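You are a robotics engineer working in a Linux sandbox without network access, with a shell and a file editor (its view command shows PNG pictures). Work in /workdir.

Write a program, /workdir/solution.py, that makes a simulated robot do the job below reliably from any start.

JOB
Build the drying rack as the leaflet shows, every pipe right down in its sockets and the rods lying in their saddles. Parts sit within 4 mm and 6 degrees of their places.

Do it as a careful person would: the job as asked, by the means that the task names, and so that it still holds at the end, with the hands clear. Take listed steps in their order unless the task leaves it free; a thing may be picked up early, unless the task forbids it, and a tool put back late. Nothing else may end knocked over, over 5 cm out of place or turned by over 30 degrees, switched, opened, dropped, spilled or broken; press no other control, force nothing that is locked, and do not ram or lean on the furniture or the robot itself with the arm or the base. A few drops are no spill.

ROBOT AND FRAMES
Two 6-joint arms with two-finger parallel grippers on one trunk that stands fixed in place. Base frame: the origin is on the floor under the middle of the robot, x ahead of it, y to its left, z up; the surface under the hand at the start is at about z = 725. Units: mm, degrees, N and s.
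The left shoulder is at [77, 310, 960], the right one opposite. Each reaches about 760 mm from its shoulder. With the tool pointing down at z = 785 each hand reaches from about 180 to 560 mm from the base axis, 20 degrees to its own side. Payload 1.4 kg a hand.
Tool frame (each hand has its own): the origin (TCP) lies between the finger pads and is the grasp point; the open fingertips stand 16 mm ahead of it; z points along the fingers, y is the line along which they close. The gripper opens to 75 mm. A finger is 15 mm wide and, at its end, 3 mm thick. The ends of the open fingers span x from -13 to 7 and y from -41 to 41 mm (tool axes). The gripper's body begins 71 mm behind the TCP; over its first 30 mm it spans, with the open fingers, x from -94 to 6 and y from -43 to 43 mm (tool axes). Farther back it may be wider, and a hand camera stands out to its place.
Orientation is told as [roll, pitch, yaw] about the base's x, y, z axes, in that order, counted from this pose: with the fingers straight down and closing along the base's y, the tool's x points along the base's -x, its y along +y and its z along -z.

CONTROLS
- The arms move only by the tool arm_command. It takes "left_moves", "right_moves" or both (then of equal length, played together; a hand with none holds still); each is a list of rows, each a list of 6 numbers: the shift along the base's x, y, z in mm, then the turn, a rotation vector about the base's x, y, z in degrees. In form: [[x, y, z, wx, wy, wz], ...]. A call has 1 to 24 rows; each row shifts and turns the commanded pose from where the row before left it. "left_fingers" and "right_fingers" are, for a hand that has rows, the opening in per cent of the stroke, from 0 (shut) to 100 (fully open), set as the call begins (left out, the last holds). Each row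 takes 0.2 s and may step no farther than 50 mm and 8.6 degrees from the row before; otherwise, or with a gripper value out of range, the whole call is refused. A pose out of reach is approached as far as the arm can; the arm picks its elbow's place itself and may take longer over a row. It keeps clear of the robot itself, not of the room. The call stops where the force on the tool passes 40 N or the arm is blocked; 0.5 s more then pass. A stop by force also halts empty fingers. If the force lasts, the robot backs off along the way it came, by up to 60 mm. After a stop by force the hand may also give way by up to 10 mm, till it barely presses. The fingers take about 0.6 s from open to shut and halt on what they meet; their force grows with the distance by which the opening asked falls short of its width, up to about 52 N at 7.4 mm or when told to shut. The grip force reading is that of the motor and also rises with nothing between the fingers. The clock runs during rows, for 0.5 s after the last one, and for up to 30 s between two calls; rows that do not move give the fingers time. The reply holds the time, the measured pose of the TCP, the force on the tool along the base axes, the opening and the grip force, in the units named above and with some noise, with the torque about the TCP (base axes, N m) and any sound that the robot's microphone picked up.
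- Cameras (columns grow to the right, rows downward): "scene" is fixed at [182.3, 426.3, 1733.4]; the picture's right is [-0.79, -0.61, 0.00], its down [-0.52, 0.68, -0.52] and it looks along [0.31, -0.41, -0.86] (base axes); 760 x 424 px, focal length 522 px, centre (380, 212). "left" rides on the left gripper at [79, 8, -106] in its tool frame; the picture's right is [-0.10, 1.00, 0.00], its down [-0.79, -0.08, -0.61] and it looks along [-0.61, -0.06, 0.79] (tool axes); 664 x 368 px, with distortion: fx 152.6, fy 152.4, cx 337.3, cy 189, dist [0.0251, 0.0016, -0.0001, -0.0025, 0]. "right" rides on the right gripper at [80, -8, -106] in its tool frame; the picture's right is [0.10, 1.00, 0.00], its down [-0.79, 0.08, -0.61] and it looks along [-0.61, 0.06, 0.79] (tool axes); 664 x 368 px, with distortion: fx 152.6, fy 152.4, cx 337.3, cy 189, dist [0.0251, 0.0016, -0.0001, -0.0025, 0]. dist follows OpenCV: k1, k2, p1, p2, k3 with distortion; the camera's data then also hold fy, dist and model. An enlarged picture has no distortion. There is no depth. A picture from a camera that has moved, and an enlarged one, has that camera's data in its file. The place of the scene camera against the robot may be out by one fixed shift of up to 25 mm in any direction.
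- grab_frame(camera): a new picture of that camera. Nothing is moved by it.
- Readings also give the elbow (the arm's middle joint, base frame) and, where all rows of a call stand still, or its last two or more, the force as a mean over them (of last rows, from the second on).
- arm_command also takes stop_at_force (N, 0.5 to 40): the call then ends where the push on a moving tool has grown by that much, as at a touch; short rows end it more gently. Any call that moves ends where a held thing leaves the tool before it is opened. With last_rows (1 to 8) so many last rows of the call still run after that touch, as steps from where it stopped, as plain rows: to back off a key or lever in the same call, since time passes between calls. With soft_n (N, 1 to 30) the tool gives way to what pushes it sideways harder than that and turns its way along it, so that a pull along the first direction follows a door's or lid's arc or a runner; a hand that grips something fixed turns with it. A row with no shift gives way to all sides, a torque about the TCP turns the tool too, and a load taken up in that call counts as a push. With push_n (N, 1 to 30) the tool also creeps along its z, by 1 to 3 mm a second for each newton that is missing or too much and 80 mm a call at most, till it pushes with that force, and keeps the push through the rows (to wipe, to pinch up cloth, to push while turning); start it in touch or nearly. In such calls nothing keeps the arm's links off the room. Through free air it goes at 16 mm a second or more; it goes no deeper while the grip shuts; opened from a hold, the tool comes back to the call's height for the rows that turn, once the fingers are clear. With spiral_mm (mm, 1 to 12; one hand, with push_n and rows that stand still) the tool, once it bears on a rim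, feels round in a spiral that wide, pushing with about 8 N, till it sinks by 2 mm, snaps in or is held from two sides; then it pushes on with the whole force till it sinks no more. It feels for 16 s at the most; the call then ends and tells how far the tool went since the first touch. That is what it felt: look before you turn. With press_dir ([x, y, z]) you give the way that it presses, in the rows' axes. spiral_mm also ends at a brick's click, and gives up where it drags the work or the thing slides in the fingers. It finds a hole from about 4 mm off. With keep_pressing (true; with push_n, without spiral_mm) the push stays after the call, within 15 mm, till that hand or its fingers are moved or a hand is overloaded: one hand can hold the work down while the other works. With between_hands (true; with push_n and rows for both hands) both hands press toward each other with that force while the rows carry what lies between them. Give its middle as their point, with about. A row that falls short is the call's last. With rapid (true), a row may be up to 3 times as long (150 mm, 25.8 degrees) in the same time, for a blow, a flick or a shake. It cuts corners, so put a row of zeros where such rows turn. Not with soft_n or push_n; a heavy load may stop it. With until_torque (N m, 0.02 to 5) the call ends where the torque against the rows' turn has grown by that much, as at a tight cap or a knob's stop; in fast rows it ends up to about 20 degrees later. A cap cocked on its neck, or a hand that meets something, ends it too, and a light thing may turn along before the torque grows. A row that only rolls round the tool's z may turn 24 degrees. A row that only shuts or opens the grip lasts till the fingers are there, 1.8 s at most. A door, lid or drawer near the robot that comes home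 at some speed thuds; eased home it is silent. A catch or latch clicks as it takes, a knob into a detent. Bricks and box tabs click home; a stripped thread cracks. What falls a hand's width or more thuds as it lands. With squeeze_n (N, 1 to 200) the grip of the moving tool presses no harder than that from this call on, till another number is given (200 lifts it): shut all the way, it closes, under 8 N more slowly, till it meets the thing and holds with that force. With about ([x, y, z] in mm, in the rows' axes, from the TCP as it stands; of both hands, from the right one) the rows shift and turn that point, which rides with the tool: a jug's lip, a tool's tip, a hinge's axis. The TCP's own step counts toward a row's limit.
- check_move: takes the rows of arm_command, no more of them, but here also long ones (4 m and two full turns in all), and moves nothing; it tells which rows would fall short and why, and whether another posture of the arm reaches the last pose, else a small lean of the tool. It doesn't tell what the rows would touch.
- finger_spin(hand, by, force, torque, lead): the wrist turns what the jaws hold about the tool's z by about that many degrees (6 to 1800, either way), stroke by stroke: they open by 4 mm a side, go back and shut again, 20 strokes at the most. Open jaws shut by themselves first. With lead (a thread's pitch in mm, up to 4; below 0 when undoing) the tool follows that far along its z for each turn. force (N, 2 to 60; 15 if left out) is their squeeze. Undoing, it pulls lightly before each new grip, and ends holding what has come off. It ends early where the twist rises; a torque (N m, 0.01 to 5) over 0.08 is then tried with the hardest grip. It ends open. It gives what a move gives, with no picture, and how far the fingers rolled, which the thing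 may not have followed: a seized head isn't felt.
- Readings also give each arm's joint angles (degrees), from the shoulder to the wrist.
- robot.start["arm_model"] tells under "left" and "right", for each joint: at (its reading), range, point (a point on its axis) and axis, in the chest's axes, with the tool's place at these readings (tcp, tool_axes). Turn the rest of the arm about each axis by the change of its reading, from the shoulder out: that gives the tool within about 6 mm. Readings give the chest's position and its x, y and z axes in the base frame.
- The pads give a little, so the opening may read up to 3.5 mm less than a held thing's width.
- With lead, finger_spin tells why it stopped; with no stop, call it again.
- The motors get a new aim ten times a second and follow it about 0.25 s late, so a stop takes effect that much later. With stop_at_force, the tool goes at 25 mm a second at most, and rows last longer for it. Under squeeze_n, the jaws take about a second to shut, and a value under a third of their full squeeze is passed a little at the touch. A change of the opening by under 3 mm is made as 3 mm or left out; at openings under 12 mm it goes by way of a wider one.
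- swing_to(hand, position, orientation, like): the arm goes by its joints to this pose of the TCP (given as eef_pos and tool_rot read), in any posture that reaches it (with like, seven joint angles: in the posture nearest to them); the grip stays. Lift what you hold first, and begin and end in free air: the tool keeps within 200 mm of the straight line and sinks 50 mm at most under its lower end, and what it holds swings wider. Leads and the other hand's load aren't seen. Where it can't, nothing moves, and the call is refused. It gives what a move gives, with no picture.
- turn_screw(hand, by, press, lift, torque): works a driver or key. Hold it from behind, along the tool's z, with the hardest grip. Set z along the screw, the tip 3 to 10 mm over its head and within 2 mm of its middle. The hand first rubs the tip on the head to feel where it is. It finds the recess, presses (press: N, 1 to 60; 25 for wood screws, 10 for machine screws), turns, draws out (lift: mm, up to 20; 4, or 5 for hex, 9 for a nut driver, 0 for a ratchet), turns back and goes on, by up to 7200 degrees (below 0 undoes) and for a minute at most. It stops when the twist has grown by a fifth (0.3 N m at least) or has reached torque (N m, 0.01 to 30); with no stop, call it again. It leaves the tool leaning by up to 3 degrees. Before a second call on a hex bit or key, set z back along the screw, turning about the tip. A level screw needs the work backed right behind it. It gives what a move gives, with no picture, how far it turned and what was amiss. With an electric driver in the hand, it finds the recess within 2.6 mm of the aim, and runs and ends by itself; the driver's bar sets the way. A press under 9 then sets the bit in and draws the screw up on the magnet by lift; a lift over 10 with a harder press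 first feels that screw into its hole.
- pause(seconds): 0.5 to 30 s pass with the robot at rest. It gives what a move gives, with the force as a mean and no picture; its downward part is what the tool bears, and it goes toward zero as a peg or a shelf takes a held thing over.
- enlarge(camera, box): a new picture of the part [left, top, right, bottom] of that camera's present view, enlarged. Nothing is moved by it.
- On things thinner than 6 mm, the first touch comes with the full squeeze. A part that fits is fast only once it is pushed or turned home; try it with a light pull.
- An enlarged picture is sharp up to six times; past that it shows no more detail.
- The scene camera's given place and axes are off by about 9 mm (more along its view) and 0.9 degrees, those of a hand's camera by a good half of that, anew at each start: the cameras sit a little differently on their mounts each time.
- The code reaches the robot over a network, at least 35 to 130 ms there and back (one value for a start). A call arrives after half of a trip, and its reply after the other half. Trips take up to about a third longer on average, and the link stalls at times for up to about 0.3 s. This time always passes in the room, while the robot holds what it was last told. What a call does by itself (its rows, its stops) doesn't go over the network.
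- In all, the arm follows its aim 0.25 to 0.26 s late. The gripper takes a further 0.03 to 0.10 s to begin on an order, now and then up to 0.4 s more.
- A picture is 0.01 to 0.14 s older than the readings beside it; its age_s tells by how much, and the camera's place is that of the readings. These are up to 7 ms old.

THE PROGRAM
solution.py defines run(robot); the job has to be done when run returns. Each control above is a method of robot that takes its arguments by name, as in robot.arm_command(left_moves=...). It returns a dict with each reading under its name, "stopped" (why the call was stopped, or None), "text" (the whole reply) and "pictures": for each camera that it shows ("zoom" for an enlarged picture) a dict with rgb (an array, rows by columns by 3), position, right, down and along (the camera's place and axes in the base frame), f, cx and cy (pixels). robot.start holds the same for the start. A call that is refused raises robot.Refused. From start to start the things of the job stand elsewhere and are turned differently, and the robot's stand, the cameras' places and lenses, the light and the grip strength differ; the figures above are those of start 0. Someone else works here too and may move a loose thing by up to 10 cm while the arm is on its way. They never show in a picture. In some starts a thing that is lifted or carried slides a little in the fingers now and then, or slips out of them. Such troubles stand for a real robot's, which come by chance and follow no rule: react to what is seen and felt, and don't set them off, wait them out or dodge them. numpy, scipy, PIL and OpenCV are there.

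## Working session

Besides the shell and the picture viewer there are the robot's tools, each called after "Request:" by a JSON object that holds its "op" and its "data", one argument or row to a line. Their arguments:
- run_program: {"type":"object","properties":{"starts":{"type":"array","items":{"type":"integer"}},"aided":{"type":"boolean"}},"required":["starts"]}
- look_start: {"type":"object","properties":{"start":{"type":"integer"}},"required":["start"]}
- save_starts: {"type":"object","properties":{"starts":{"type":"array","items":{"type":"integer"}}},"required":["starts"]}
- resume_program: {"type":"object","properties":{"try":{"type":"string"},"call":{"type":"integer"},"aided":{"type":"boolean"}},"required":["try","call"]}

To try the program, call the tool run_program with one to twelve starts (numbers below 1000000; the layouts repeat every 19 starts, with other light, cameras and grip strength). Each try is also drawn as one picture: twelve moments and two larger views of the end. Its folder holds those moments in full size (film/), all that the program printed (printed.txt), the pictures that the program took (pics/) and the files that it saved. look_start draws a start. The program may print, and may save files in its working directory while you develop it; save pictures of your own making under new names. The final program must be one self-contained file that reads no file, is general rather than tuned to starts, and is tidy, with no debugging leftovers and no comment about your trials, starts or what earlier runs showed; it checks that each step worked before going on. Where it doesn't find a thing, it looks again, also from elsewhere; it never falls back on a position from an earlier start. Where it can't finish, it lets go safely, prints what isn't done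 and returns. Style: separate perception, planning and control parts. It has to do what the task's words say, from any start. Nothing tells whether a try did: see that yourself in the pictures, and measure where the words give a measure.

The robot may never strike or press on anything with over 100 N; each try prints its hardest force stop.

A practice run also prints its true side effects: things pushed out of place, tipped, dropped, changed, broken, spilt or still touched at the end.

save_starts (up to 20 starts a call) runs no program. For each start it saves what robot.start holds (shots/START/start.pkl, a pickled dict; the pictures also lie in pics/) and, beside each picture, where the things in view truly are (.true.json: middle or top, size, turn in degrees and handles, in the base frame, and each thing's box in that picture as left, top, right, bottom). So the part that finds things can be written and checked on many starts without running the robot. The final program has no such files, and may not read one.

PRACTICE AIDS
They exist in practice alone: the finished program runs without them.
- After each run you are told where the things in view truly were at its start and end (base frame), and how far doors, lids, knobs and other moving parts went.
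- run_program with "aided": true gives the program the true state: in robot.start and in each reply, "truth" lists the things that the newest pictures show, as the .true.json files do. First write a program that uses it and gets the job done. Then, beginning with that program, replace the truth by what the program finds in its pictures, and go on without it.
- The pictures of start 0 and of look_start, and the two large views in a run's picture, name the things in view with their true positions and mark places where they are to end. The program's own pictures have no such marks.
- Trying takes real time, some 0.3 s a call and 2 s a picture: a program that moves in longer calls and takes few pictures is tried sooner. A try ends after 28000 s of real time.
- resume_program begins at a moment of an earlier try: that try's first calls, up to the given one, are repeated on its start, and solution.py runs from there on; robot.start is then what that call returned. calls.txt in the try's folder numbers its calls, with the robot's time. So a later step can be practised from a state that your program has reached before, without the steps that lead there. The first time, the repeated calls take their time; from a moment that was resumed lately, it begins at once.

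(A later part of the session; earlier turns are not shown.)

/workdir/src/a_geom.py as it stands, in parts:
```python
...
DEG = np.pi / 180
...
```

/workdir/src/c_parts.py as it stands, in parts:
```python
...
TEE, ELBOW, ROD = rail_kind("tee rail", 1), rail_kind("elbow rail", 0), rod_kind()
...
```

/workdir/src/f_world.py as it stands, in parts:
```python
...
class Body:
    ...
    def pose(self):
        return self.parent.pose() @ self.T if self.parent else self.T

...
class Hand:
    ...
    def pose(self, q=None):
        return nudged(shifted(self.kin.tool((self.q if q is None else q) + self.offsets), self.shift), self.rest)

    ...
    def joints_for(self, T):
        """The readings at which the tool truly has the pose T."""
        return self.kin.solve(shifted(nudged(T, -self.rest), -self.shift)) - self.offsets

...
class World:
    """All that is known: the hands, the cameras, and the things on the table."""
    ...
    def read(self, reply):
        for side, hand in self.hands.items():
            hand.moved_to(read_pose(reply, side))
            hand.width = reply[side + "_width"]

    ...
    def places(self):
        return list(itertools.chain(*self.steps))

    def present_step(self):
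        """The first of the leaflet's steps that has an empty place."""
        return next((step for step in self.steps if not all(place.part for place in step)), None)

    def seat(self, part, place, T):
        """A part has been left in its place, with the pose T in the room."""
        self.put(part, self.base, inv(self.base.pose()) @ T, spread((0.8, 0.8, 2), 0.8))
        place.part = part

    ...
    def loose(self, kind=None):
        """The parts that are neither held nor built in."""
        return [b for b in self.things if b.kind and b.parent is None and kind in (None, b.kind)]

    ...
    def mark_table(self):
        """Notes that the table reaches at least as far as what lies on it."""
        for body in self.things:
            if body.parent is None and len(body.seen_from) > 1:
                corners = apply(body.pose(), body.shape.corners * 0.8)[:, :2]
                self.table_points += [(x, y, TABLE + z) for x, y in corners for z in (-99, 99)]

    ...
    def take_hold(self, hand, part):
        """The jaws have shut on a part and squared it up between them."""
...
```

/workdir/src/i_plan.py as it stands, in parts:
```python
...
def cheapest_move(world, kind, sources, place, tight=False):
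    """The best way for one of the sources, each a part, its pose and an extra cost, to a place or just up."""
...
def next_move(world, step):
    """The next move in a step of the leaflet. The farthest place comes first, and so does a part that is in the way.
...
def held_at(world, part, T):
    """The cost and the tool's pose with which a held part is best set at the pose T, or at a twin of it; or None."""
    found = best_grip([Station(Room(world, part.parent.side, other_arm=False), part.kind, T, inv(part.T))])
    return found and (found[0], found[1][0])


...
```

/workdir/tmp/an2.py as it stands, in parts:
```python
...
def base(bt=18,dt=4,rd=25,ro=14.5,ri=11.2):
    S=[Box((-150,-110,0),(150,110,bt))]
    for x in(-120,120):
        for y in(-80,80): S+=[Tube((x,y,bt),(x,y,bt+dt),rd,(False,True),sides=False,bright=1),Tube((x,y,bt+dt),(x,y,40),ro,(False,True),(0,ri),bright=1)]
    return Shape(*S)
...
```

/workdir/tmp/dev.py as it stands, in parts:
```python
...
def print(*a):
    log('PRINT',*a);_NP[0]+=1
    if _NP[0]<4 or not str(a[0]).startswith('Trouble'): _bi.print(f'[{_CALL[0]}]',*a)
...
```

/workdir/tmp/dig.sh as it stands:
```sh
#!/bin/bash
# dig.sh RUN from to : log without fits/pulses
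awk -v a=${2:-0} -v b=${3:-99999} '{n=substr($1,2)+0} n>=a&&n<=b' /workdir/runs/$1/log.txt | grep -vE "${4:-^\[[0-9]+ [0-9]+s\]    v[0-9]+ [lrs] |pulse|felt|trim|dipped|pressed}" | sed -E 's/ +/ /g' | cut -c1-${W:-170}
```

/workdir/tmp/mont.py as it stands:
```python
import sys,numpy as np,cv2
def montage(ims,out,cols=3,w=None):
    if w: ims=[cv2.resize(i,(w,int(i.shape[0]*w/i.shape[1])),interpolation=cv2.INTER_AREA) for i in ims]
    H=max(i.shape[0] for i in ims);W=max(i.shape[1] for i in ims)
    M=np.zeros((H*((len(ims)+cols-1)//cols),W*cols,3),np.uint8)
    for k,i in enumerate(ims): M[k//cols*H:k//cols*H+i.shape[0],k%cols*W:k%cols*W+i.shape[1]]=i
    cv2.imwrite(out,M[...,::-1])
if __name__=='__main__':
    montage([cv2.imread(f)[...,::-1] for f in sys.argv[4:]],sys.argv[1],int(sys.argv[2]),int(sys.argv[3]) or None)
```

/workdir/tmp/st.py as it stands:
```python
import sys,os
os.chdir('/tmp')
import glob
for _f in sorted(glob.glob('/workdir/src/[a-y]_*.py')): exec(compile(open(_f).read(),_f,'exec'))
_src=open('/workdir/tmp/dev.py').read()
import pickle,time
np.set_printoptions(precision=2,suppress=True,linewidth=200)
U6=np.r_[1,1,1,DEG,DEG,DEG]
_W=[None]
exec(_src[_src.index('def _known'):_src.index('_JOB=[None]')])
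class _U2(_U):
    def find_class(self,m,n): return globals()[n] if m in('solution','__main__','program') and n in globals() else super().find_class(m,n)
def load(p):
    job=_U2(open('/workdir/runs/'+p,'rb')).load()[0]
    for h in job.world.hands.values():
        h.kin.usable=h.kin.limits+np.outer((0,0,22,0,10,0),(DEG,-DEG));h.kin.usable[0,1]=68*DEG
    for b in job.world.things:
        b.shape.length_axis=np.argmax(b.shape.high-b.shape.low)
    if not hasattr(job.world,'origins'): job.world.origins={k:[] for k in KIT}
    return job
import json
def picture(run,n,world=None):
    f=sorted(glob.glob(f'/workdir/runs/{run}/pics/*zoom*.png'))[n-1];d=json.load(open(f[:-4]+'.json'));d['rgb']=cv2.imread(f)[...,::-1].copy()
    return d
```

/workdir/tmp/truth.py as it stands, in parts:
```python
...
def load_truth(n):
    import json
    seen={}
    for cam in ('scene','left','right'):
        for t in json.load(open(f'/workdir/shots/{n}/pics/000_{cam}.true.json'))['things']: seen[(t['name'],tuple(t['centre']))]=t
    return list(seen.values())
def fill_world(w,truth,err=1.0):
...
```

View /workdir/tmp/m.png

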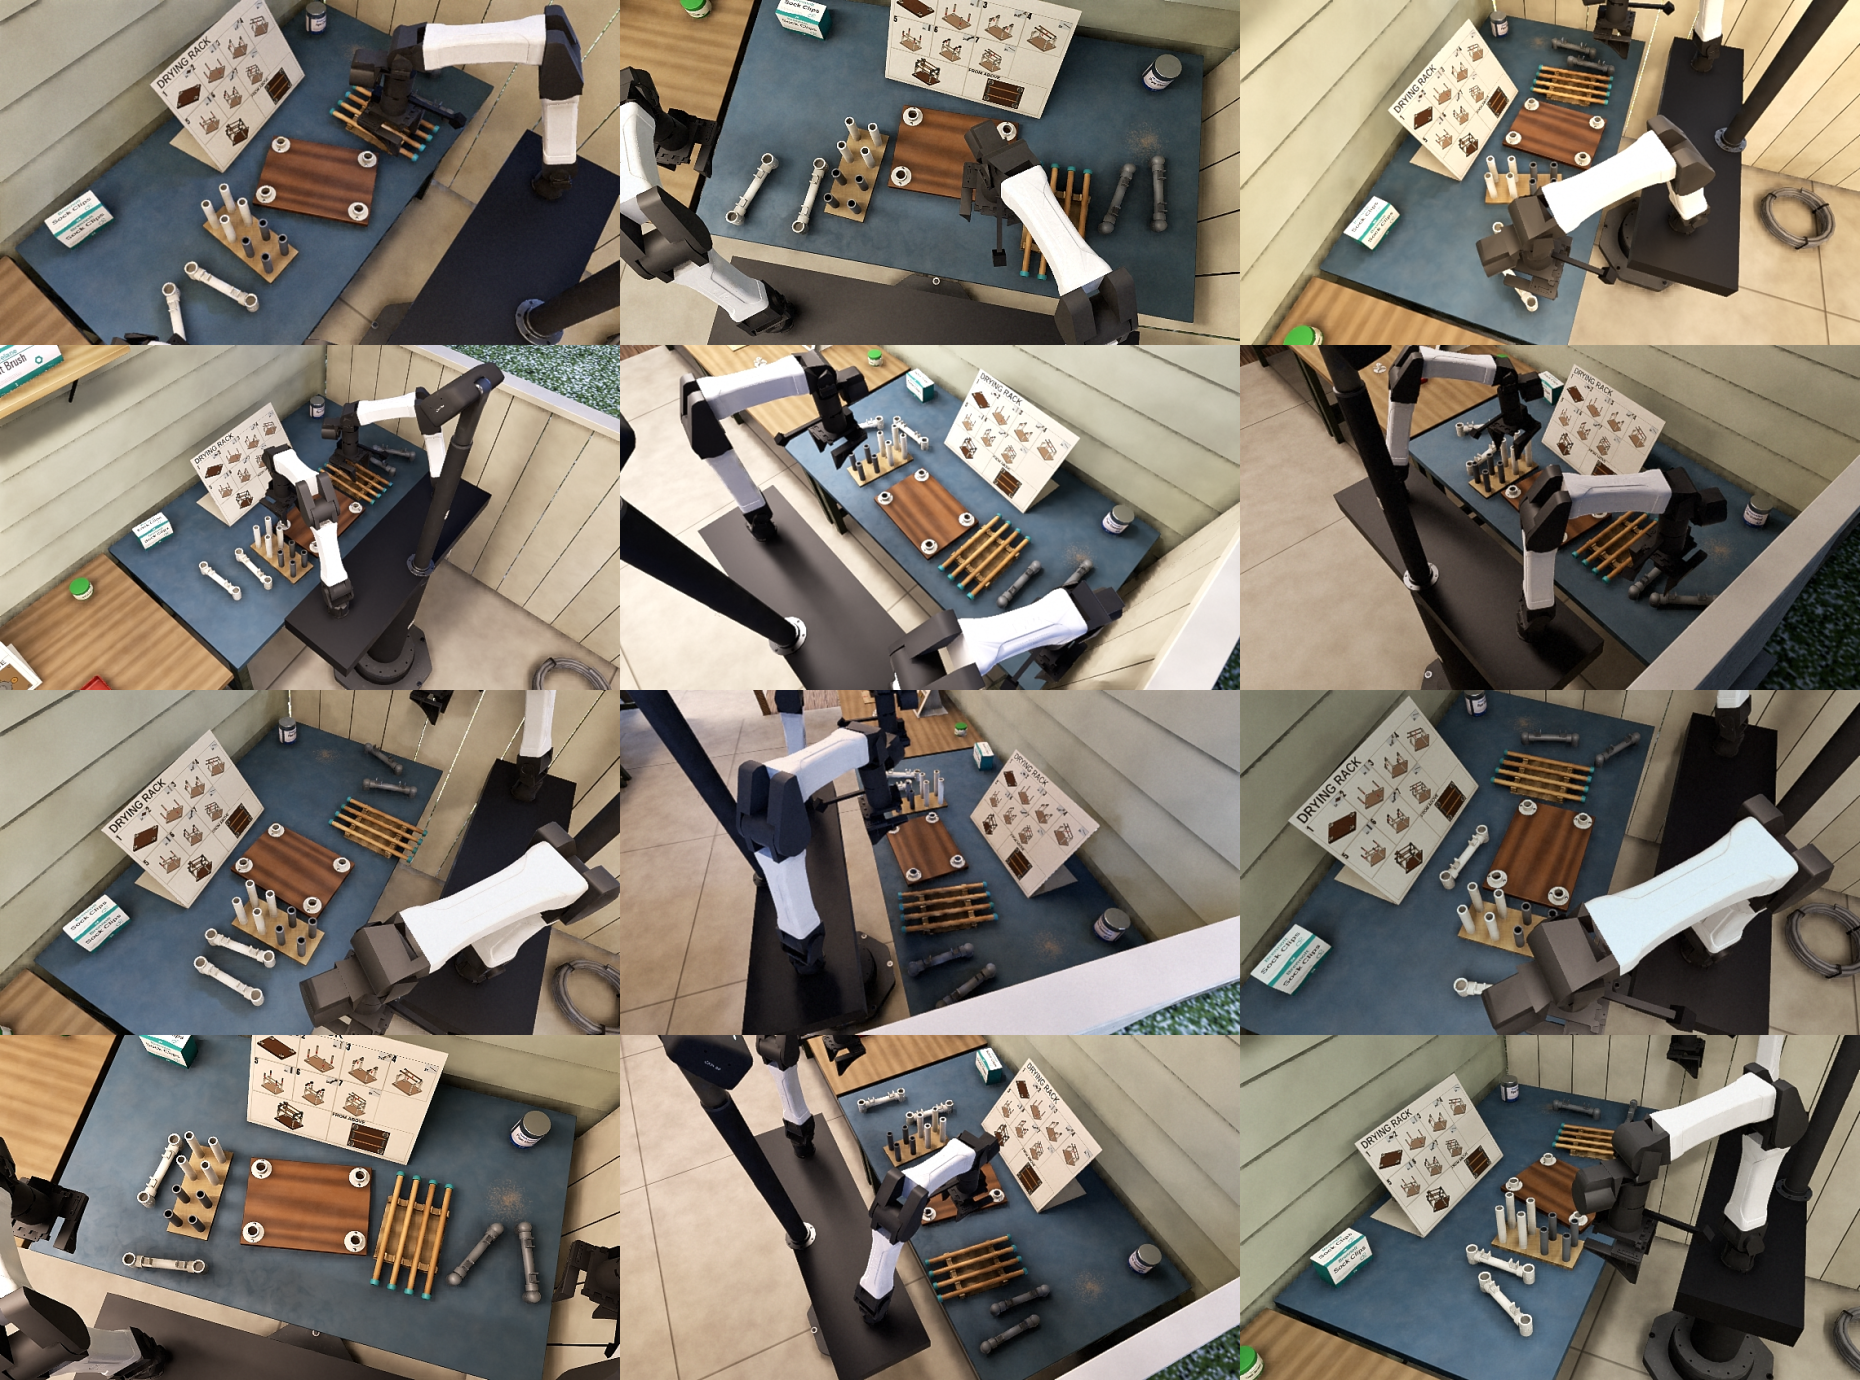

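```bash
cd /workdir/tmp && cat lib.py | head -60; nproc; cat > t13.py <<'E'
from lib import *
for n in map(int,sys.argv[1:]):
    st=pickle.load(open(f'/workdir/shots/{n}/start.pkl','rb'));w=World(st);fill_world(w,load_truth(n));w.mark_table()
    for s,h in w.hands.items(): h.q=np.array([50 if s=='left' else -50,10,90,60,90,0])*DEG*(-1,1,1,1,1,1)
    out=f'{n}:';t=time.time();last=None
    while w.present_step():
        st=w.present_step();m=next_move(w,st);kind=st[0].kind
        if kind in (TEE,ELBOW):
            if st is not last:
                out+=' | '+kind.name[:3]
                far=max(st,key=lambda p:(w.base.pose()@p.T)[0,3]);d=cheapest_move(w,kind,[(p,p.pose(),0) for p in w.loose(kind)],far)
                out+=f' far{(w.base.pose()@far.T)[:2,3].round().astype(int)} direct {d.side and d.side[0]}{d.cost:.1f};'
            q=np.degrees(w.hands[m.side].joints_for(w.base.pose()@m.place.T@m.grip));q2=np.degrees(w.hands[m.side].joints_for(w.base.pose()@m.place.T@kind.twins[1]@m.grip))
        last=st
        h=w.hands[m.side];q=h.q;h.q=h.joints_for(m.part.pose()@m.grip);par=m.part.parent;w.take_hold(h,m.part);h.q=q
        if kind in (TEE,ELBOW):
            f=held_at(w,m.part,w.base.pose()@m.place.T)
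            out+=f' {"*" if par else ""}{m.side[0]}{m.cost:.1f}(q3 {np.degrees(h.joints_for(f[1])[2]):.0f},L{np.degrees(np.arccos(-f[1][2,2])):.0f})'
        w.seat(m.part,m.place,w.base.pose()@m.place.T)
    print(out,flush=True)
E
time (seq 0 18 | OMP_NUM_THREADS=1 timeout 500 xargs -P 4 -n 1 python3 t13.py | sort -n)
```

```text
import sys,pickle,time,glob,os
for _f in sorted(glob.glob('/workdir/src/[a-y]_*.py')): exec(compile(open(_f).read(),_f,'exec'))
sys.path.insert(0,'/workdir/tmp')
from mont import montage
from scipy.optimize import least_squares
np.set_printoptions(precision=2,suppress=True,linewidth=200)
U6=np.r_[1,1,1,DEG,DEG,DEG]
def drawfit(F,T=None,z=1,im=None,col=(255,0,255),spacing=5):
    T=F.T if T is None else T
    if im is None: im=cv2.resize(F.picture.rgb,None,fx=z,fy=z,interpolation=cv2.INTER_CUBIC)
    P=F.samples(T,spacing=spacing)[0]
    for u in (F.picture.project(P+T[:3,3])+.5)*z-.5: cv2.circle(im,(int(u[0]*8),int(u[1]*8)),4,col,-1,cv2.LINE_AA,3)
    return im
exec(open('/workdir/tmp/truth.py').read())
2
0: | tee far[639  -1] direct l2.9; l2.9(q3 48,L51) l0.8(q3 66,L30) | elb far[639  -1] direct Noneinf; r6.0(q3 83,L10) *l6.3(q3 52,L61) r1.0(q3 84,L22)
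1: | tee far[ 509 -116] direct l2.1; l2.1(q3 52,L36) l1.2(q3 65,L14) | elb far[ 509 -116] direct r0.4; r3.8(q3 50,L51) r0.4(q3 55,L20)
2: | tee far[591  19] direct l2.1; l2.1(q3 53,L36) l0.1(q3 82,Lnan) | elb far[591  19] direct r4.4; r4.4(q3 48,L53) r0.4(q3 72,L20)
3: | tee far[ 393 -131] direct l1.2; l1.2(q3 54,L22) l0.1(q3 84,L0) | elb far[ 393 -131] direct r0.1; r1.6(q3 64,L28) r0.1(q3 83,L10)
4: | tee far[504 213] direct l1.4; l1.4(q3 82,L40) l3.1(q3 72,L31) | elb far[504 213] direct Noneinf; r3.3(q3 60,L30) *l3.3(q3 89,L31) r0.8(q3 60,L30)
5: | tee far[459 159] direct l0.1; l0.8(q3 61,L30) l0.1(q3 65,Lnan) | elb far[459 159] direct r4.2; r4.2(q3 56,L41) r0.4(q3 74,L20)
6: | tee far[689 188] direct l9.1; l6.1(q3 91,L20) l5.4(q3 61,L40) | elb far[689 188] direct l7.7; l7.7(q3 48,L41) r3.4(q3 53,L51)
7: | tee far[446 -23] direct l0.4; l0.4(q3 60,L20) l0.1(q3 85,Lnan) | elb far[446 -23] direct r0.4; r2.5(q3 58,L20) *l3.3(q3 100,L22) r1.2(q3 58,L20)
8: | tee far[454 -17] direct l0.4; l0.4(q3 60,L20) l1.7(q3 110,L28) | elb far[454 -17] direct r0.8; r2.9(q3 71,L30) *l3.2(q3 94,L22) r1.1(q3 65,L22)
9: | tee far[504 -20] direct l0.9; l0.9(q3 52,L30) l1.6(q3 72,L22) | elb far[504 -20] direct r0.8; r3.5(q3 57,L30) *l3.5(q3 103,L31) r0.8(q3 57,L30)
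10: | tee far[594   2] direct l2.6; l2.6(q3 52,L31) l0.1(q3 84,Lnan) | elb far[594   2] direct r4.3; r4.3(q3 53,L41) r0.4(q3 69,L20)
11: | tee far[644 -10] direct l5.2; l5.2(q3 40,L53) l1.1(q3 52,L22) | elb far[644 -10] direct Noneinf; r6.3(q3 70,L10) *r6.3(q3 47,L48) r0.8(q3 78,L14)
12: | tee far[544  16] direct l0.8; l3.3(q3 57,L30) *r3.9(q3 106,L31) l1.3(q3 77,L40) | elb far[544  16] direct r2.0; r2.0(q3 53,L41) r1.3(q3 64,L22)
13: | tee far[570 135] direct l1.0; l1.0(q3 56,L22) l0.2(q3 112,L10) | elb far[570 135] direct Noneinf; r3.6(q3 64,L30) *l3.7(q3 50,L22) r1.1(q3 64,L30)
14: | tee far[489  -3] direct l0.9; l0.9(q3 48,L20) l0.9(q3 110,Lnan) | elb far[489  -3] direct r1.5; r1.5(q3 65,L31) r2.7(q3 77,L28)
15: | tee far[470  86] direct l0.1; l0.1(q3 65,L10) l0.3(q3 125,Lnan) | elb far[470  86] direct r4.0; r4.0(q3 50,L31) *l6.5(q3 122,L14) r4.5(q3 56,L36)
16: | tee far[564 -54] direct r1.3; r1.3(q3 55,L30) l0.4(q3 61,L20) | elb far[564 -54] direct r1.3; r5.1(q3 59,L40) *l5.2(q3 101,L51) r1.4(q3 59,L40)
17: | tee far[671  46] direct l6.1; l5.9(q3 83,L20) *l5.9(q3 51,L44) l0.4(q3 83,L20) | elb far[671  46] direct Noneinf; r8.1(q3 57,L40) *l8.5(q3 60,L53) r1.8(q3 58,L40)
18: | tee far[435 123] direct l0.1; l1.0(q3 57,L22) l0.1(q3 70,Lnan) | elb far[435 123] direct r2.4; r2.4(q3 58,L36) r0.1(q3 77,L10)/workdir/tmp/t13.py:18: RuntimeWarning: invalid value encountered in arccos
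  out+=f' {"*" if par else ""}{m.side[0]}{m.cost:.1f}(q3 {np.degrees(h.joints_for(f[1])[2]):.0f},L{np.degrees(np.arccos(-f[1][2,2])):.0f})'
/workdir/tmp/t13.py:18: RuntimeWarning: invalid value encountered in arccos
  out+=f' {"*" if par else ""}{m.side[0]}{m.cost:.1f}(q3 {np.degrees(h.joints_for(f[1])[2]):.0f},L{np.degrees(np.arccos(-f[1][2,2])):.0f})'
/workdir/tmp/t13.py:18: RuntimeWarning: invalid value encountered in arccos
  out+=f' {"*" if par else ""}{m.side[0]}{m.cost:.1f}(q3 {np.degrees(h.joints_for(f[1])[2]):.0f},L{np.degrees(np.arccos(-f[1][2,2])):.0f})'
/workdir/tmp/t13.py:18: RuntimeWarning: invalid value encountered in arccos
  out+=f' {"*" if par else ""}{m.side[0]}{m.cost:.1f}(q3 {np.degrees(h.joints_for(f[1])[2]):.0f},L{np.degrees(np.arccos(-f[1][2,2])):.0f})'
/workdir/tmp/t13.py:18: RuntimeWarning: invalid value encountered in arccos
  out+=f' {"*" if par else ""}{m.side[0]}{m.cost:.1f}(q3 {np.degrees(h.joints_for(f[1])[2]):.0f},L{np.degrees(np.arccos(-f[1][2,2])):.0f})'
/workdir/tmp/t13.py:18: RuntimeWarning: invalid value encountered in arccos
  out+=f' {"*" if par else ""}{m.side[0]}{m.cost:.1f}(q3 {np.degrees(h.joints_for(f[1])[2]):.0f},L{np.degrees(np.arccos(-f[1][2,2])):.0f})'
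/workdir/tmp/t13.py:18: RuntimeWarning: invalid value encountered in arccos
  out+=f' {"*" if par else ""}{m.side[0]}{m.cost:.1f}(q3 {np.degrees(h.joints_for(f[1])[2]):.0f},L{np.degrees(np.arccos(-f[1][2,2])):.0f})'

real	2m5.726s
user	3m59.989s
sys	0m6.624s
```

```bash
cd /workdir; W=150 tmp/dig.sh 023_start224 580 748 'pulse|felt|dipped' | grep -v "?" | grep -v " base " | head -120
```

```text
[585 948s] trim 4.8 -> 1.1 in 7
[585 948s] LOWER lean 32 [-0.3 -0.5 7.9 -0.2 -0.2 5.8] [-3.4 0. 5.9]
[587 950s] pressed 3 0 [353.5 141.2 980.3] [1.1, 1.2, 4.0]
[589 952s] pressed 6 0 [354.4 146.2 979.6] [1.3, -1.1, 9.0]
[591 954s] v148 r f209 rod#21 s0.70 w0.70 n77 sh0.32 z0.6 d[-0.1 -0.1 0.2 -0. -0. 0.1]
[592 954s] v149 s f1950 elbow rail#23 s0.16 w0.03 n142 sh0.48 z2.2 d[ 0.8 0.1 0. -0.1 0. 0.1]
[592 954s] v149 s f1950 elbow rail#24 s0.42 w0.25 n157 sh0.46 z1.5 d[ 0.4 0.3 -0.1 -0.1 -0.1 0.2]
[592 954s] v149 s f1950 rod#21 s0.57 w0.38 n94 sh0.30 z2.1 d[-2.4 -1.8 1.6 0. -0.5 -0.2]
[592 954s] -> True [ -2.3 -0.5 -11. -2.1 0.1 -13.3] [-0.7, -0.9, -1.2]
[595 959s] v150 r f229 rod#21 s0.66 w0.64 n117 sh0.64 z2.8 d[-0.4 -1.6 -4.5 0.2 0.4 0.4]
[595 959s] SEATED right [True] [ 0.1 -1.4 -0.8 -0. -0.9]
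[595 959s] PICK right rod#19 [ 320.1 -218. 748.2] lean 10 grip [-3. -0. 8.] 
[600 970s] v151 r f211 rod#19 s0.70 w0.64 n138 sh0.81 z1.5 d[-1. -1. -0.7 -0.1 0.6 0.1]
[602 972s] v152 r f211 rod#19 s0.75 w0.74 n160 sh0.77 z1.8 d[-0.5 -1.2 0.7 0. 0.1 -0.2]
[603 974s] trim 0.8 -> 0.8 in 0
[607 979s] v153 r f211 rod#19 s0.88 w0.88 n86 sh0.37 z0.8 d[-0. 0.2 0.6 -0. 0.4 -0.1]
[607 979s] picked w 12.7 [-5. 0.1 7.3]
[607 979s] INSERT right rod [ 0. 40. 247.] [346.2 66.5 971.7]
[612 989s] v154 r f211 elbow rail#23 s0.46 w0.46 n16 sh0.13 z0.5 d[-0. -0.7 0.6 -0. 0. -0.2]
[612 989s] v154 r f211 elbow rail#24 s0.50 w0.48 n33 sh0.18 z0.8 d[-0.5 -0.4 -0.5 -0. -0.4 0.1]
[612 989s] v154 r f211 rod#19 s0.82 w0.82 n88 sh0.37 z0.4 d[-0. -0.1 0.3 0. 0.2 0.1]
[613 989s] v155 s f1887 elbow rail#23 s0.29 w0.13 n87 sh0.30 z2.2 d[ 0. -1.4 0.9 0.1 -0.1 0.6]
[613 989s] v155 s f1887 elbow rail#24 s0.47 w0.40 n242 sh0.75 z3.0 d[-0.1 0.1 -2.7 0. 0.1 -0.2]
[613 989s] v155 s f1887 rod#19 s0.65 w0.39 n164 sh0.50 z1.3 d[-0.1 -1.1 0.2 0.1 -0.6 -0.1]
[615 994s] v156 r f210 elbow rail#23 s0.55 w0.55 n12 sh0.10 z1.4 d[-0.7 -2.2 3.8 0.6 -0.7 -0.5]
[615 994s] v156 r f210 elbow rail#24 s0.51 w0.51 n34 sh0.18 z1.2 d[ 0.6 -0.1 1.2 0. 0.2 -0.1]
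[615 994s] v156 r f210 rod#19 s0.81 w0.81 n85 sh0.36 z0.4 d[-0. -0.1 0.2 0. 0.2 0.1]
[622 1004s] trim 3.9 -> 1.8 in 7
[622 1004s] LOWER lean 21 [-1.4 0.4 10.2 -0.7 0.2 5.6] [-5.2 0.1 7. ]
[624 1007s] pressed 3 0 [339.8 64.6 982. ] [-1.2, -0.4, 1.0]
[626 1010s] pressed 6 0 [339.4 63.2 980.4] [0.3, -0.7, 6.0]
[627 1013s] pressed 6 10 [338.9 64.2 980. ] [0.4, -1.8, 6.5]
[628 1016s] pressed 7 10 [338.5 64.2 979.8] [0.7, 0.4, 8.2]
[630 1017s] v157 r f210 elbow rail#23 s0.44 w0.44 n11 sh0.09 z0.8 d[-0.8 -0.9 2.8 0.9 -0.7 0.1]
[630 1017s] v157 r f210 elbow rail#24 s0.52 w0.41 n25 sh0.12 z1.5 d[-0.9 -0.7 -0.1 -0.2 0.1 0.2]
[630 1017s] v157 r f210 rod#19 s0.82 w0.82 n79 sh0.34 z0.4 d[-0.1 -0.1 0.3 0. 0. 0.1]
[631 1017s] v158 s f1887 elbow rail#23 s0.64 w0.64 n52 sh0.18 z0.6 d[ 0.6 1.1 -1.3 0.1 0.1 0.1]
[631 1017s] v158 s f1887 elbow rail#24 s0.55 w0.49 n221 sh0.69 z1.9 d[-0.2 1.7 -2.7 -0.7 -0.9 -0.1]
[631 1017s] v158 s f1887 rod#19 s0.66 w0.51 n140 sh0.44 z0.8 d[-0. -0.4 -0.4 0.1 -0. -0. ]
[631 1017s] -> False [-3.9 -2.3 -7.8 -1.7 -1.9 -8.8] [1.3, 0.1, 2.3]
[631 1017s] EASEUP 31
[636 1025s] v159 r f210 elbow rail#23 s0.63 w0.63 n12 sh0.10 z0.9 d[-0.5 -1.2 2.6 0.7 -0.6 -0.3]
[636 1025s] v159 r f210 elbow rail#24 s0.54 w0.42 n50 sh0.28 z0.9 d[-0.6 -0.1 -0.4 -0. -0. -0.2]
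[636 1025s] v159 r f210 rod#19 s0.79 w0.79 n90 sh0.38 z0.7 d[-0.4 0. -0. 0.1 1. 0.4]
[637 1025s] v160 s f1884 elbow rail#23 s0.63 w0.62 n67 sh0.23 z0.4 d[ 0.6 0.7 -1.3 -0.1 0.2 0. ]
[637 1025s] v160 s f1884 elbow rail#24 s0.58 w0.52 n237 sh0.74 z1.1 d[ 0.5 0.9 -1.3 -0.2 -0.1 0.1]
[637 1025s] v160 s f1884 rod#19 s0.58 w0.43 n153 sh0.46 z1.4 d[-0.5 -1. 1.6 -0.1 -0.7 -0.2]
[639 1028s] v161 r f210 elbow rail#23 s0.63 w0.63 n10 sh0.08 z1.4 d[-0.8 -1.6 3.7 1. -0.9 -0.2]
[639 1028s] v161 r f210 elbow rail#24 s0.54 w0.47 n28 sh0.15 z0.3 d[ 0.1 0. -0.1 -0. -0. -0. ]
[639 1028s] v161 r f210 rod#19 s0.78 w0.78 n88 sh0.37 z0.4 d[-0. -0.1 0.1 0. 0.1 0.1]
[639 1028s] trim 0.9 -> 0.9 in 0
[639 1028s] LOWER lean 21 [-1.8 0. 5.9 0.6 -0.3 3.1] [-5.1 0.1 6.7]
[641 1032s] pressed 3 0 [341. 64.8 981.1] [-1.3, -1.5, 3.1]
[643 1034s] pressed 6 0 [337.7 65.2 980.2] [0.4, -1.6, 6.7]
[644 1037s] pressed 6 10 [338.9 64.8 979.8] [0.9, -1.4, 7.4]
[645 1040s] pressed 7 10 [338.6 64.7 979.6] [1.0, -0.6, 8.3]
[647 1041s] v162 r f210 elbow rail#23 s0.49 w0.49 n13 sh0.11 z1.2 d[-0.9 -1.1 3.4 1.1 -0.9 -0. ]
[647 1041s] v162 r f210 elbow rail#24 s0.70 w0.70 n22 sh0.11 z0.6 d[-0.1 0. -0.7 0. 0. -0. ]
[647 1041s] v162 r f210 rod#19 s0.85 w0.85 n84 sh0.35 z0.6 d[-0.1 -0.1 0.2 -0. -0. 0.1]
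[648 1041s] v163 s f1884 elbow rail#23 s0.64 w0.64 n43 sh0.15 z0.9 d[ 0.7 1.2 -1.6 -0.1 0.1 -0.1]
[648 1041s] v163 s f1884 elbow rail#24 s0.60 w0.52 n219 sh0.68 z1.3 d[-0.3 1.3 -2.4 0. -0.6 -0.2]
[648 1041s] v163 s f1884 rod#19 s0.62 w0.44 n137 sh0.43 z1.2 d[-0.4 -1. 1. 0. -0.3 0. ]
[648 1041s] -> False [-4.7 -2.6 -7.2 -1.1 -2.7 -7.6] [0.6, 0.0, 1.6]
[648 1041s] EASEUP 30
[653 1049s] v164 r f210 elbow rail#23 s0.63 w0.63 n11 sh0.09 z1.2 d[-0.7 -1.3 3.3 1.1 -0.8 -0.2]
[653 1049s] v164 r f210 elbow rail#24 s0.52 w0.45 n54 sh0.30 z0.7 d[ 0.1 -0.2 -0.5 0. -0. -0.1]
[653 1049s] v164 r f210 rod#19 s0.80 w0.80 n93 sh0.39 z0.7 d[-0.3 0. -0.1 0.1 0.6 0.3]
[654 1049s] v165 s f1884 elbow rail#23 s0.67 w0.67 n59 sh0.20 z0.5 d[ 0.6 0.8 -1.2 -0.1 0.1 -0.1]
[654 1049s] v165 s f1884 elbow rail#24 s0.58 w0.51 n229 sh0.72 z1.4 d[ 0.8 0.9 -1.4 -0. 0. 0.1]
[654 1049s] v165 s f1884 rod#19 s0.55 w0.42 n151 sh0.46 z1.7 d[-0.1 -1. 1.3 -0.1 -0.7 -0.1]
[656 1053s] v166 r f210 elbow rail#24 s0.48 w0.48 n35 sh0.18 z0.5 d[-0.2 -0. -0.3 -0. -0.1 0. ]
[656 1053s] v166 r f210 rod#19 s0.79 w0.79 n88 sh0.37 z0.3 d[-0. -0.1 0.1 0. 0.1 0.1]
[663 1063s] trim 3.0 -> 1.8 in 7
[663 1063s] LOWER lean 21 [-7.1 1.5 10.5 -3.7 1.1 5.5] [-5.2 0.1 6.7]
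[665 1066s] pressed 3 0 [335.6 66.2 989.7] [-0.8, -0.8, 1.3]
[666 1069s] pressed 5 10 [333.7 65.6 986.5] [-0.6, -3.0, 2.5]
[666 1069s] -> False [-9.6 -1.2 -1.4 -6.3 -2.3 -3.6] [-0.6, -3.0, 2.5]
[666 1069s] EASEUP 26
[671 1075s] v167 r f211 elbow rail#23 s0.49 w0.49 n15 sh0.13 z1.5 d[-0.9 -1.7 3.9 1.2 -0.9 -0.2]
[671 1075s] v167 r f211 elbow rail#24 s0.57 w0.50 n63 sh0.35 z1.0 d[ 0.4 -0.9 0.9 0.1 0. -0. ]
[671 1075s] v167 r f211 rod#19 s0.83 w0.83 n90 sh0.38 z0.9 d[ 0. -0.1 0.1 -0.1 -0.6 -0.2]
[672 1075s] v168 s f1887 elbow rail#23 s0.58 w0.56 n82 sh0.28 z0.4 d[ 0.5 0.7 -0.9 -0. -0.1 -0. ]
[672 1075s] v168 s f1887 elbow rail#24 s0.54 w0.48 n240 sh0.75 z0.8 d[ 0.4 0.8 -0.9 -0.1 0. 0.1]
[672 1075s] v168 s f1887 rod#19 s0.67 w0.49 n145 sh0.46 z2.2 d[-0.2 -0. -0.4 -0.2 -2. -0.6]
[674 1079s] v169 r f210 elbow rail#23 s0.01 w0.01 n11 sh0.09 z0.1 d[-0. -0.1 0.2 0.1 -0. -0. ]
[674 1079s] v169 r f210 elbow rail#24 s0.56 w0.52 n25 sh0.13 z1.1 d[ 0.5 0.1 0.3 0. 0.1 -0.1]
[674 1079s] v169 r f210 rod#19 s0.86 w0.86 n80 sh0.34 z0.5 d[-0. -0.1 0.2 0. 0. 0.1]
[681 1089s] trim 2.0 -> 1.8 in 7
[681 1089s] LOWER lean 21 [ 2.3 -0.5 10.4 5.5 -1.1 4.3] [-5.2 0.1 6.3]
[683 1092s] pressed 3 0 [344.1 65.3 990.6] [-0.9, -0.6, 0.4]
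[684 1095s] pressed 5 10 [343.5 64.7 986.5] [0.5, 0.0, 6.3]
[685 1100s] pressed 5 16 [344.7 63.9 985.9] [-1.9, -2.2, 4.0]
[686 1103s] pressed 6 10 [343. 64.6 985.9] [1.7, 0.3, 10.3]
[686 1103s] -> False [-1.3 -5.1 -2.7 2.7 -0.7 -3.7] [1.7, 0.3, 10.3]
[686 1103s] EASEUP 26
[691 1109s] v170 r f210 elbow rail#23 s0.60 w0.60 n14 sh0.12 z1.3 d[-0.7 -1.2 3.2 1. -0.8 -0.1]
[691 1109s] v170 r f210 elbow rail#24 s0.54 w0.49 n36 sh0.21 z0.4 d[-0.3 -0. -0.1 0. -0. 0. ]
[691 1109s] v170 r f210 rod#19 s0.73 w0.73 n77 sh0.32 z0.9 d[-0.1 -0.1 0.3 0.2 1.1 0.4]
[692 1109s] v171 s f1887 elbow rail#23 s0.67 w0.63 n49 sh0.17 z0.7 d[ 0.5 0.9 -0.9 -0.1 -0. -0.1]
[692 1109s] v171 s f1887 elbow rail#24 s0.55 w0.49 n239 sh0.75 z0.6 d[ 0.3 0.9 -1. 0. -0. -0.1]
[692 1109s] v171 s f1887 rod#19 s0.67 w0.43 n153 sh0.46 z0.6 d[ 0.1 0.5 -0.7 0.1 0.6 0.3]
[694 1112s] v172 r f210 elbow rail#23 s0.70 w0.70 n11 sh0.09 z1.8 d[-1.2 -1.4 4.5 1.6 -1.2 0.1]
[694 1112s] v172 r f210 elbow rail#24 s0.62 w0.56 n31 sh0.17 z1.2 d[-0.6 -0. 0.4 -0. -0.1 0. ]
[694 1112s] v172 r f210 rod#19 s0.77 w0.77 n83 sh0.35 z0.3 d[-0.1 -0.1 0.2 0. 0.1 0.1]
[701 1122s] trim 3.8 -> 2.6 in 7
[702 1122s] v173 r f210 elbow rail#23 s0.01 w0.01 n10 sh0.08 z0.1 d[-0. -0. 0.1 0. -0. -0. ]
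[702 1122s] v173 r f210 elbow rail#24 s0.42 w0.31 n33 sh0.18 z2.4 d[ 1.1 0. 0.3 0.1 0.1 -0.2]
[702 1122s] v173 r f210 rod#19 s0.78 w0.78 n86 sh0.36 z0.4 d[-0. -0.1 0.1 0. 0.1 0.1]
[709 1132s] trim 2.4 -> 2.3 in 7
[709 1132s] LOWER lean 22 [-1. -2.9 10.5 0.8 -3.1 9.1] [-4.9 0.1 6. ]
[711 1135s] pressed 3 0 [343.7 63. 988.2] [-1.1, 0.2, 0.2]
[712 1138s] pressed 5 10 [345.5 61.4 980.7] [0.5, 1.2, 1.3]
[714 1141s] pressed 6 0 [343.6 66.4 979.8] [1.4, -0.4, 8.2]
[715 1144s] pressed 6 10 [343.3 65.4 979.5] [0.2, -1.3, 5.0]
[716 1147s] pressed 7 10 [343. 64.5 979.2] [0.0, -1.1, 6.5]
[718 1148s] v174 r f210 elbow rail#23 s0.35 w0.35 n14 sh0.11 z1.7 d[-1.1 -1.5 4.2 1.4 -1.1 -0. ]
[718 1148s] v174 r f210 elbow rail#24 s0.68 w0.68 n17 sh0.09 z1.0 d[-0.6 -0.3 -0.1 -0.1 0. 0.2]
[718 1148s] v174 r f210 rod#19 s0.82 w0.82 n82 sh0.35 z0.5 d[-0.1 -0.1 0.1 -0. -0. 0. ]
[719 1148s] v175 s f1907 elbow rail#23 s0.59 w0.59 n39 sh0.13 z0.3 d[ 0.3 0.4 -0.5 -0. -0. 0. ]
[719 1148s] v175 s f1907 elbow rail#24 s0.58 w0.49 n206 sh0.64 z2.2 d[-0.6 2.5 -3. -0.7 -0.8 0.1]
```

```bash
cd /workdir/runs/023_start224 && python3 ../../tmp/mont.py ../../tmp/m.png 2 0 v157.jpg v158.jpg v150.jpg v149.jpg; cd /workdir/tmp; cat > t14.py <<'E'
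exec(open('/workdir/tmp/st.py').read())
for run in sys.argv[1:]:
    fs=sorted(glob.glob(f'/workdir/runs/{run}/s*.pkl'),key=lambda f:int(f.split('/s')[-1][:-4]))
    j=load(run+'/'+fs[-1].split('/')[-1]);w=j.world
    print(run,fs[-1].split('/')[-1],'base z %.1f'%w.base.pose()[2,3],' '.join('%s%.1f'%(p.kind.name[0],p.part.T[2,3]-p.home[2,3]) for p in w.places() if p.part))
E
python3 t14.py $(cd ../runs; ls -d 023_*)
```

```text
023_start194 s663.pkl base z 725.0 l1.0 l0.7 l1.0 l0.4 t1.0 t1.0 r2.5 r2.0 s0.7 s1.0 s0.2 s0.7 e1.0 e1.3 r3.6
023_start198 s874.pkl base z 725.0 l0.7 l0.4 l0.4 l0.5 t1.0 t0.9 r2.0 r2.0 s0.7 s0.6 s0.6 s0.8 e0.5
023_start209 s642.pkl base z 725.0 l1.3 l0.7 l1.2 l3.0 t0.6 t0.9 r1.2 r1.5 s1.3 s0.7 s-0.1 s-0.2
023_start211 s670.pkl base z 724.6 l1.1 l1.2 l0.9 l0.9 t2.8 t1.1 r0.4 r1.8 s1.1 s-0.9 s0.8 s0.3 e-0.1 e0.9 r2.1
023_start212 s564.pkl base z 725.6 l1.4 l1.8 l0.6 l0.7 t2.9 t0.9 r1.6 r1.6 s0.7 s1.4 s-0.3 s0.7 e1.2 e1.3 r-0.7
023_start214 s618.pkl base z 725.0 l1.1 l2.8 l1.3 l0.5 t2.1 t0.8 r3.0 r2.0 s-1.2 s2.8 s-1.8 s0.9 e1.2 e1.3 r2.5
023_start219 s688.pkl base z 725.0 l0.7 l0.8 l0.9 l0.8 t0.7 t0.7 r2.0 r-1.0 s-0.0 s0.5 s0.8 s0.3 e1.2 e1.0 r1.9
023_start221 s623.pkl base z 724.7 l0.6 l1.4 l1.2 l0.7 t0.9 t0.2 r1.6 r1.2 s0.1 s2.0 s-0.1 s-0.3 e1.0 e0.7 r2.4
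023_start224 s607.pkl base z 724.6 l0.9 l0.8 l1.4 l0.8 t1.6 t0.2 r0.4 r1.3 s1.2 s1.2 s1.3 s1.2 e3.7 e4.4 r-0.8
023_start225 s807.pkl base z 725.0 l0.7 l1.0 l0.6 l0.7 t1.5 t1.1 r1.2 r1.8 s2.1 s1.0 s-0.4 s-0.6 e-0.2
023_start226 s607.pkl base z 725.0 l1.1 l1.2 l0.3
023_start227 s543.pkl base z 725.9 l1.4 l1.4 l1.9 l0.8 t1.1 t0.8 r1.3 r-0.2 s1.2 s0.7 s-0.2 s0.5 e1.3 e2.1 r1.1
```

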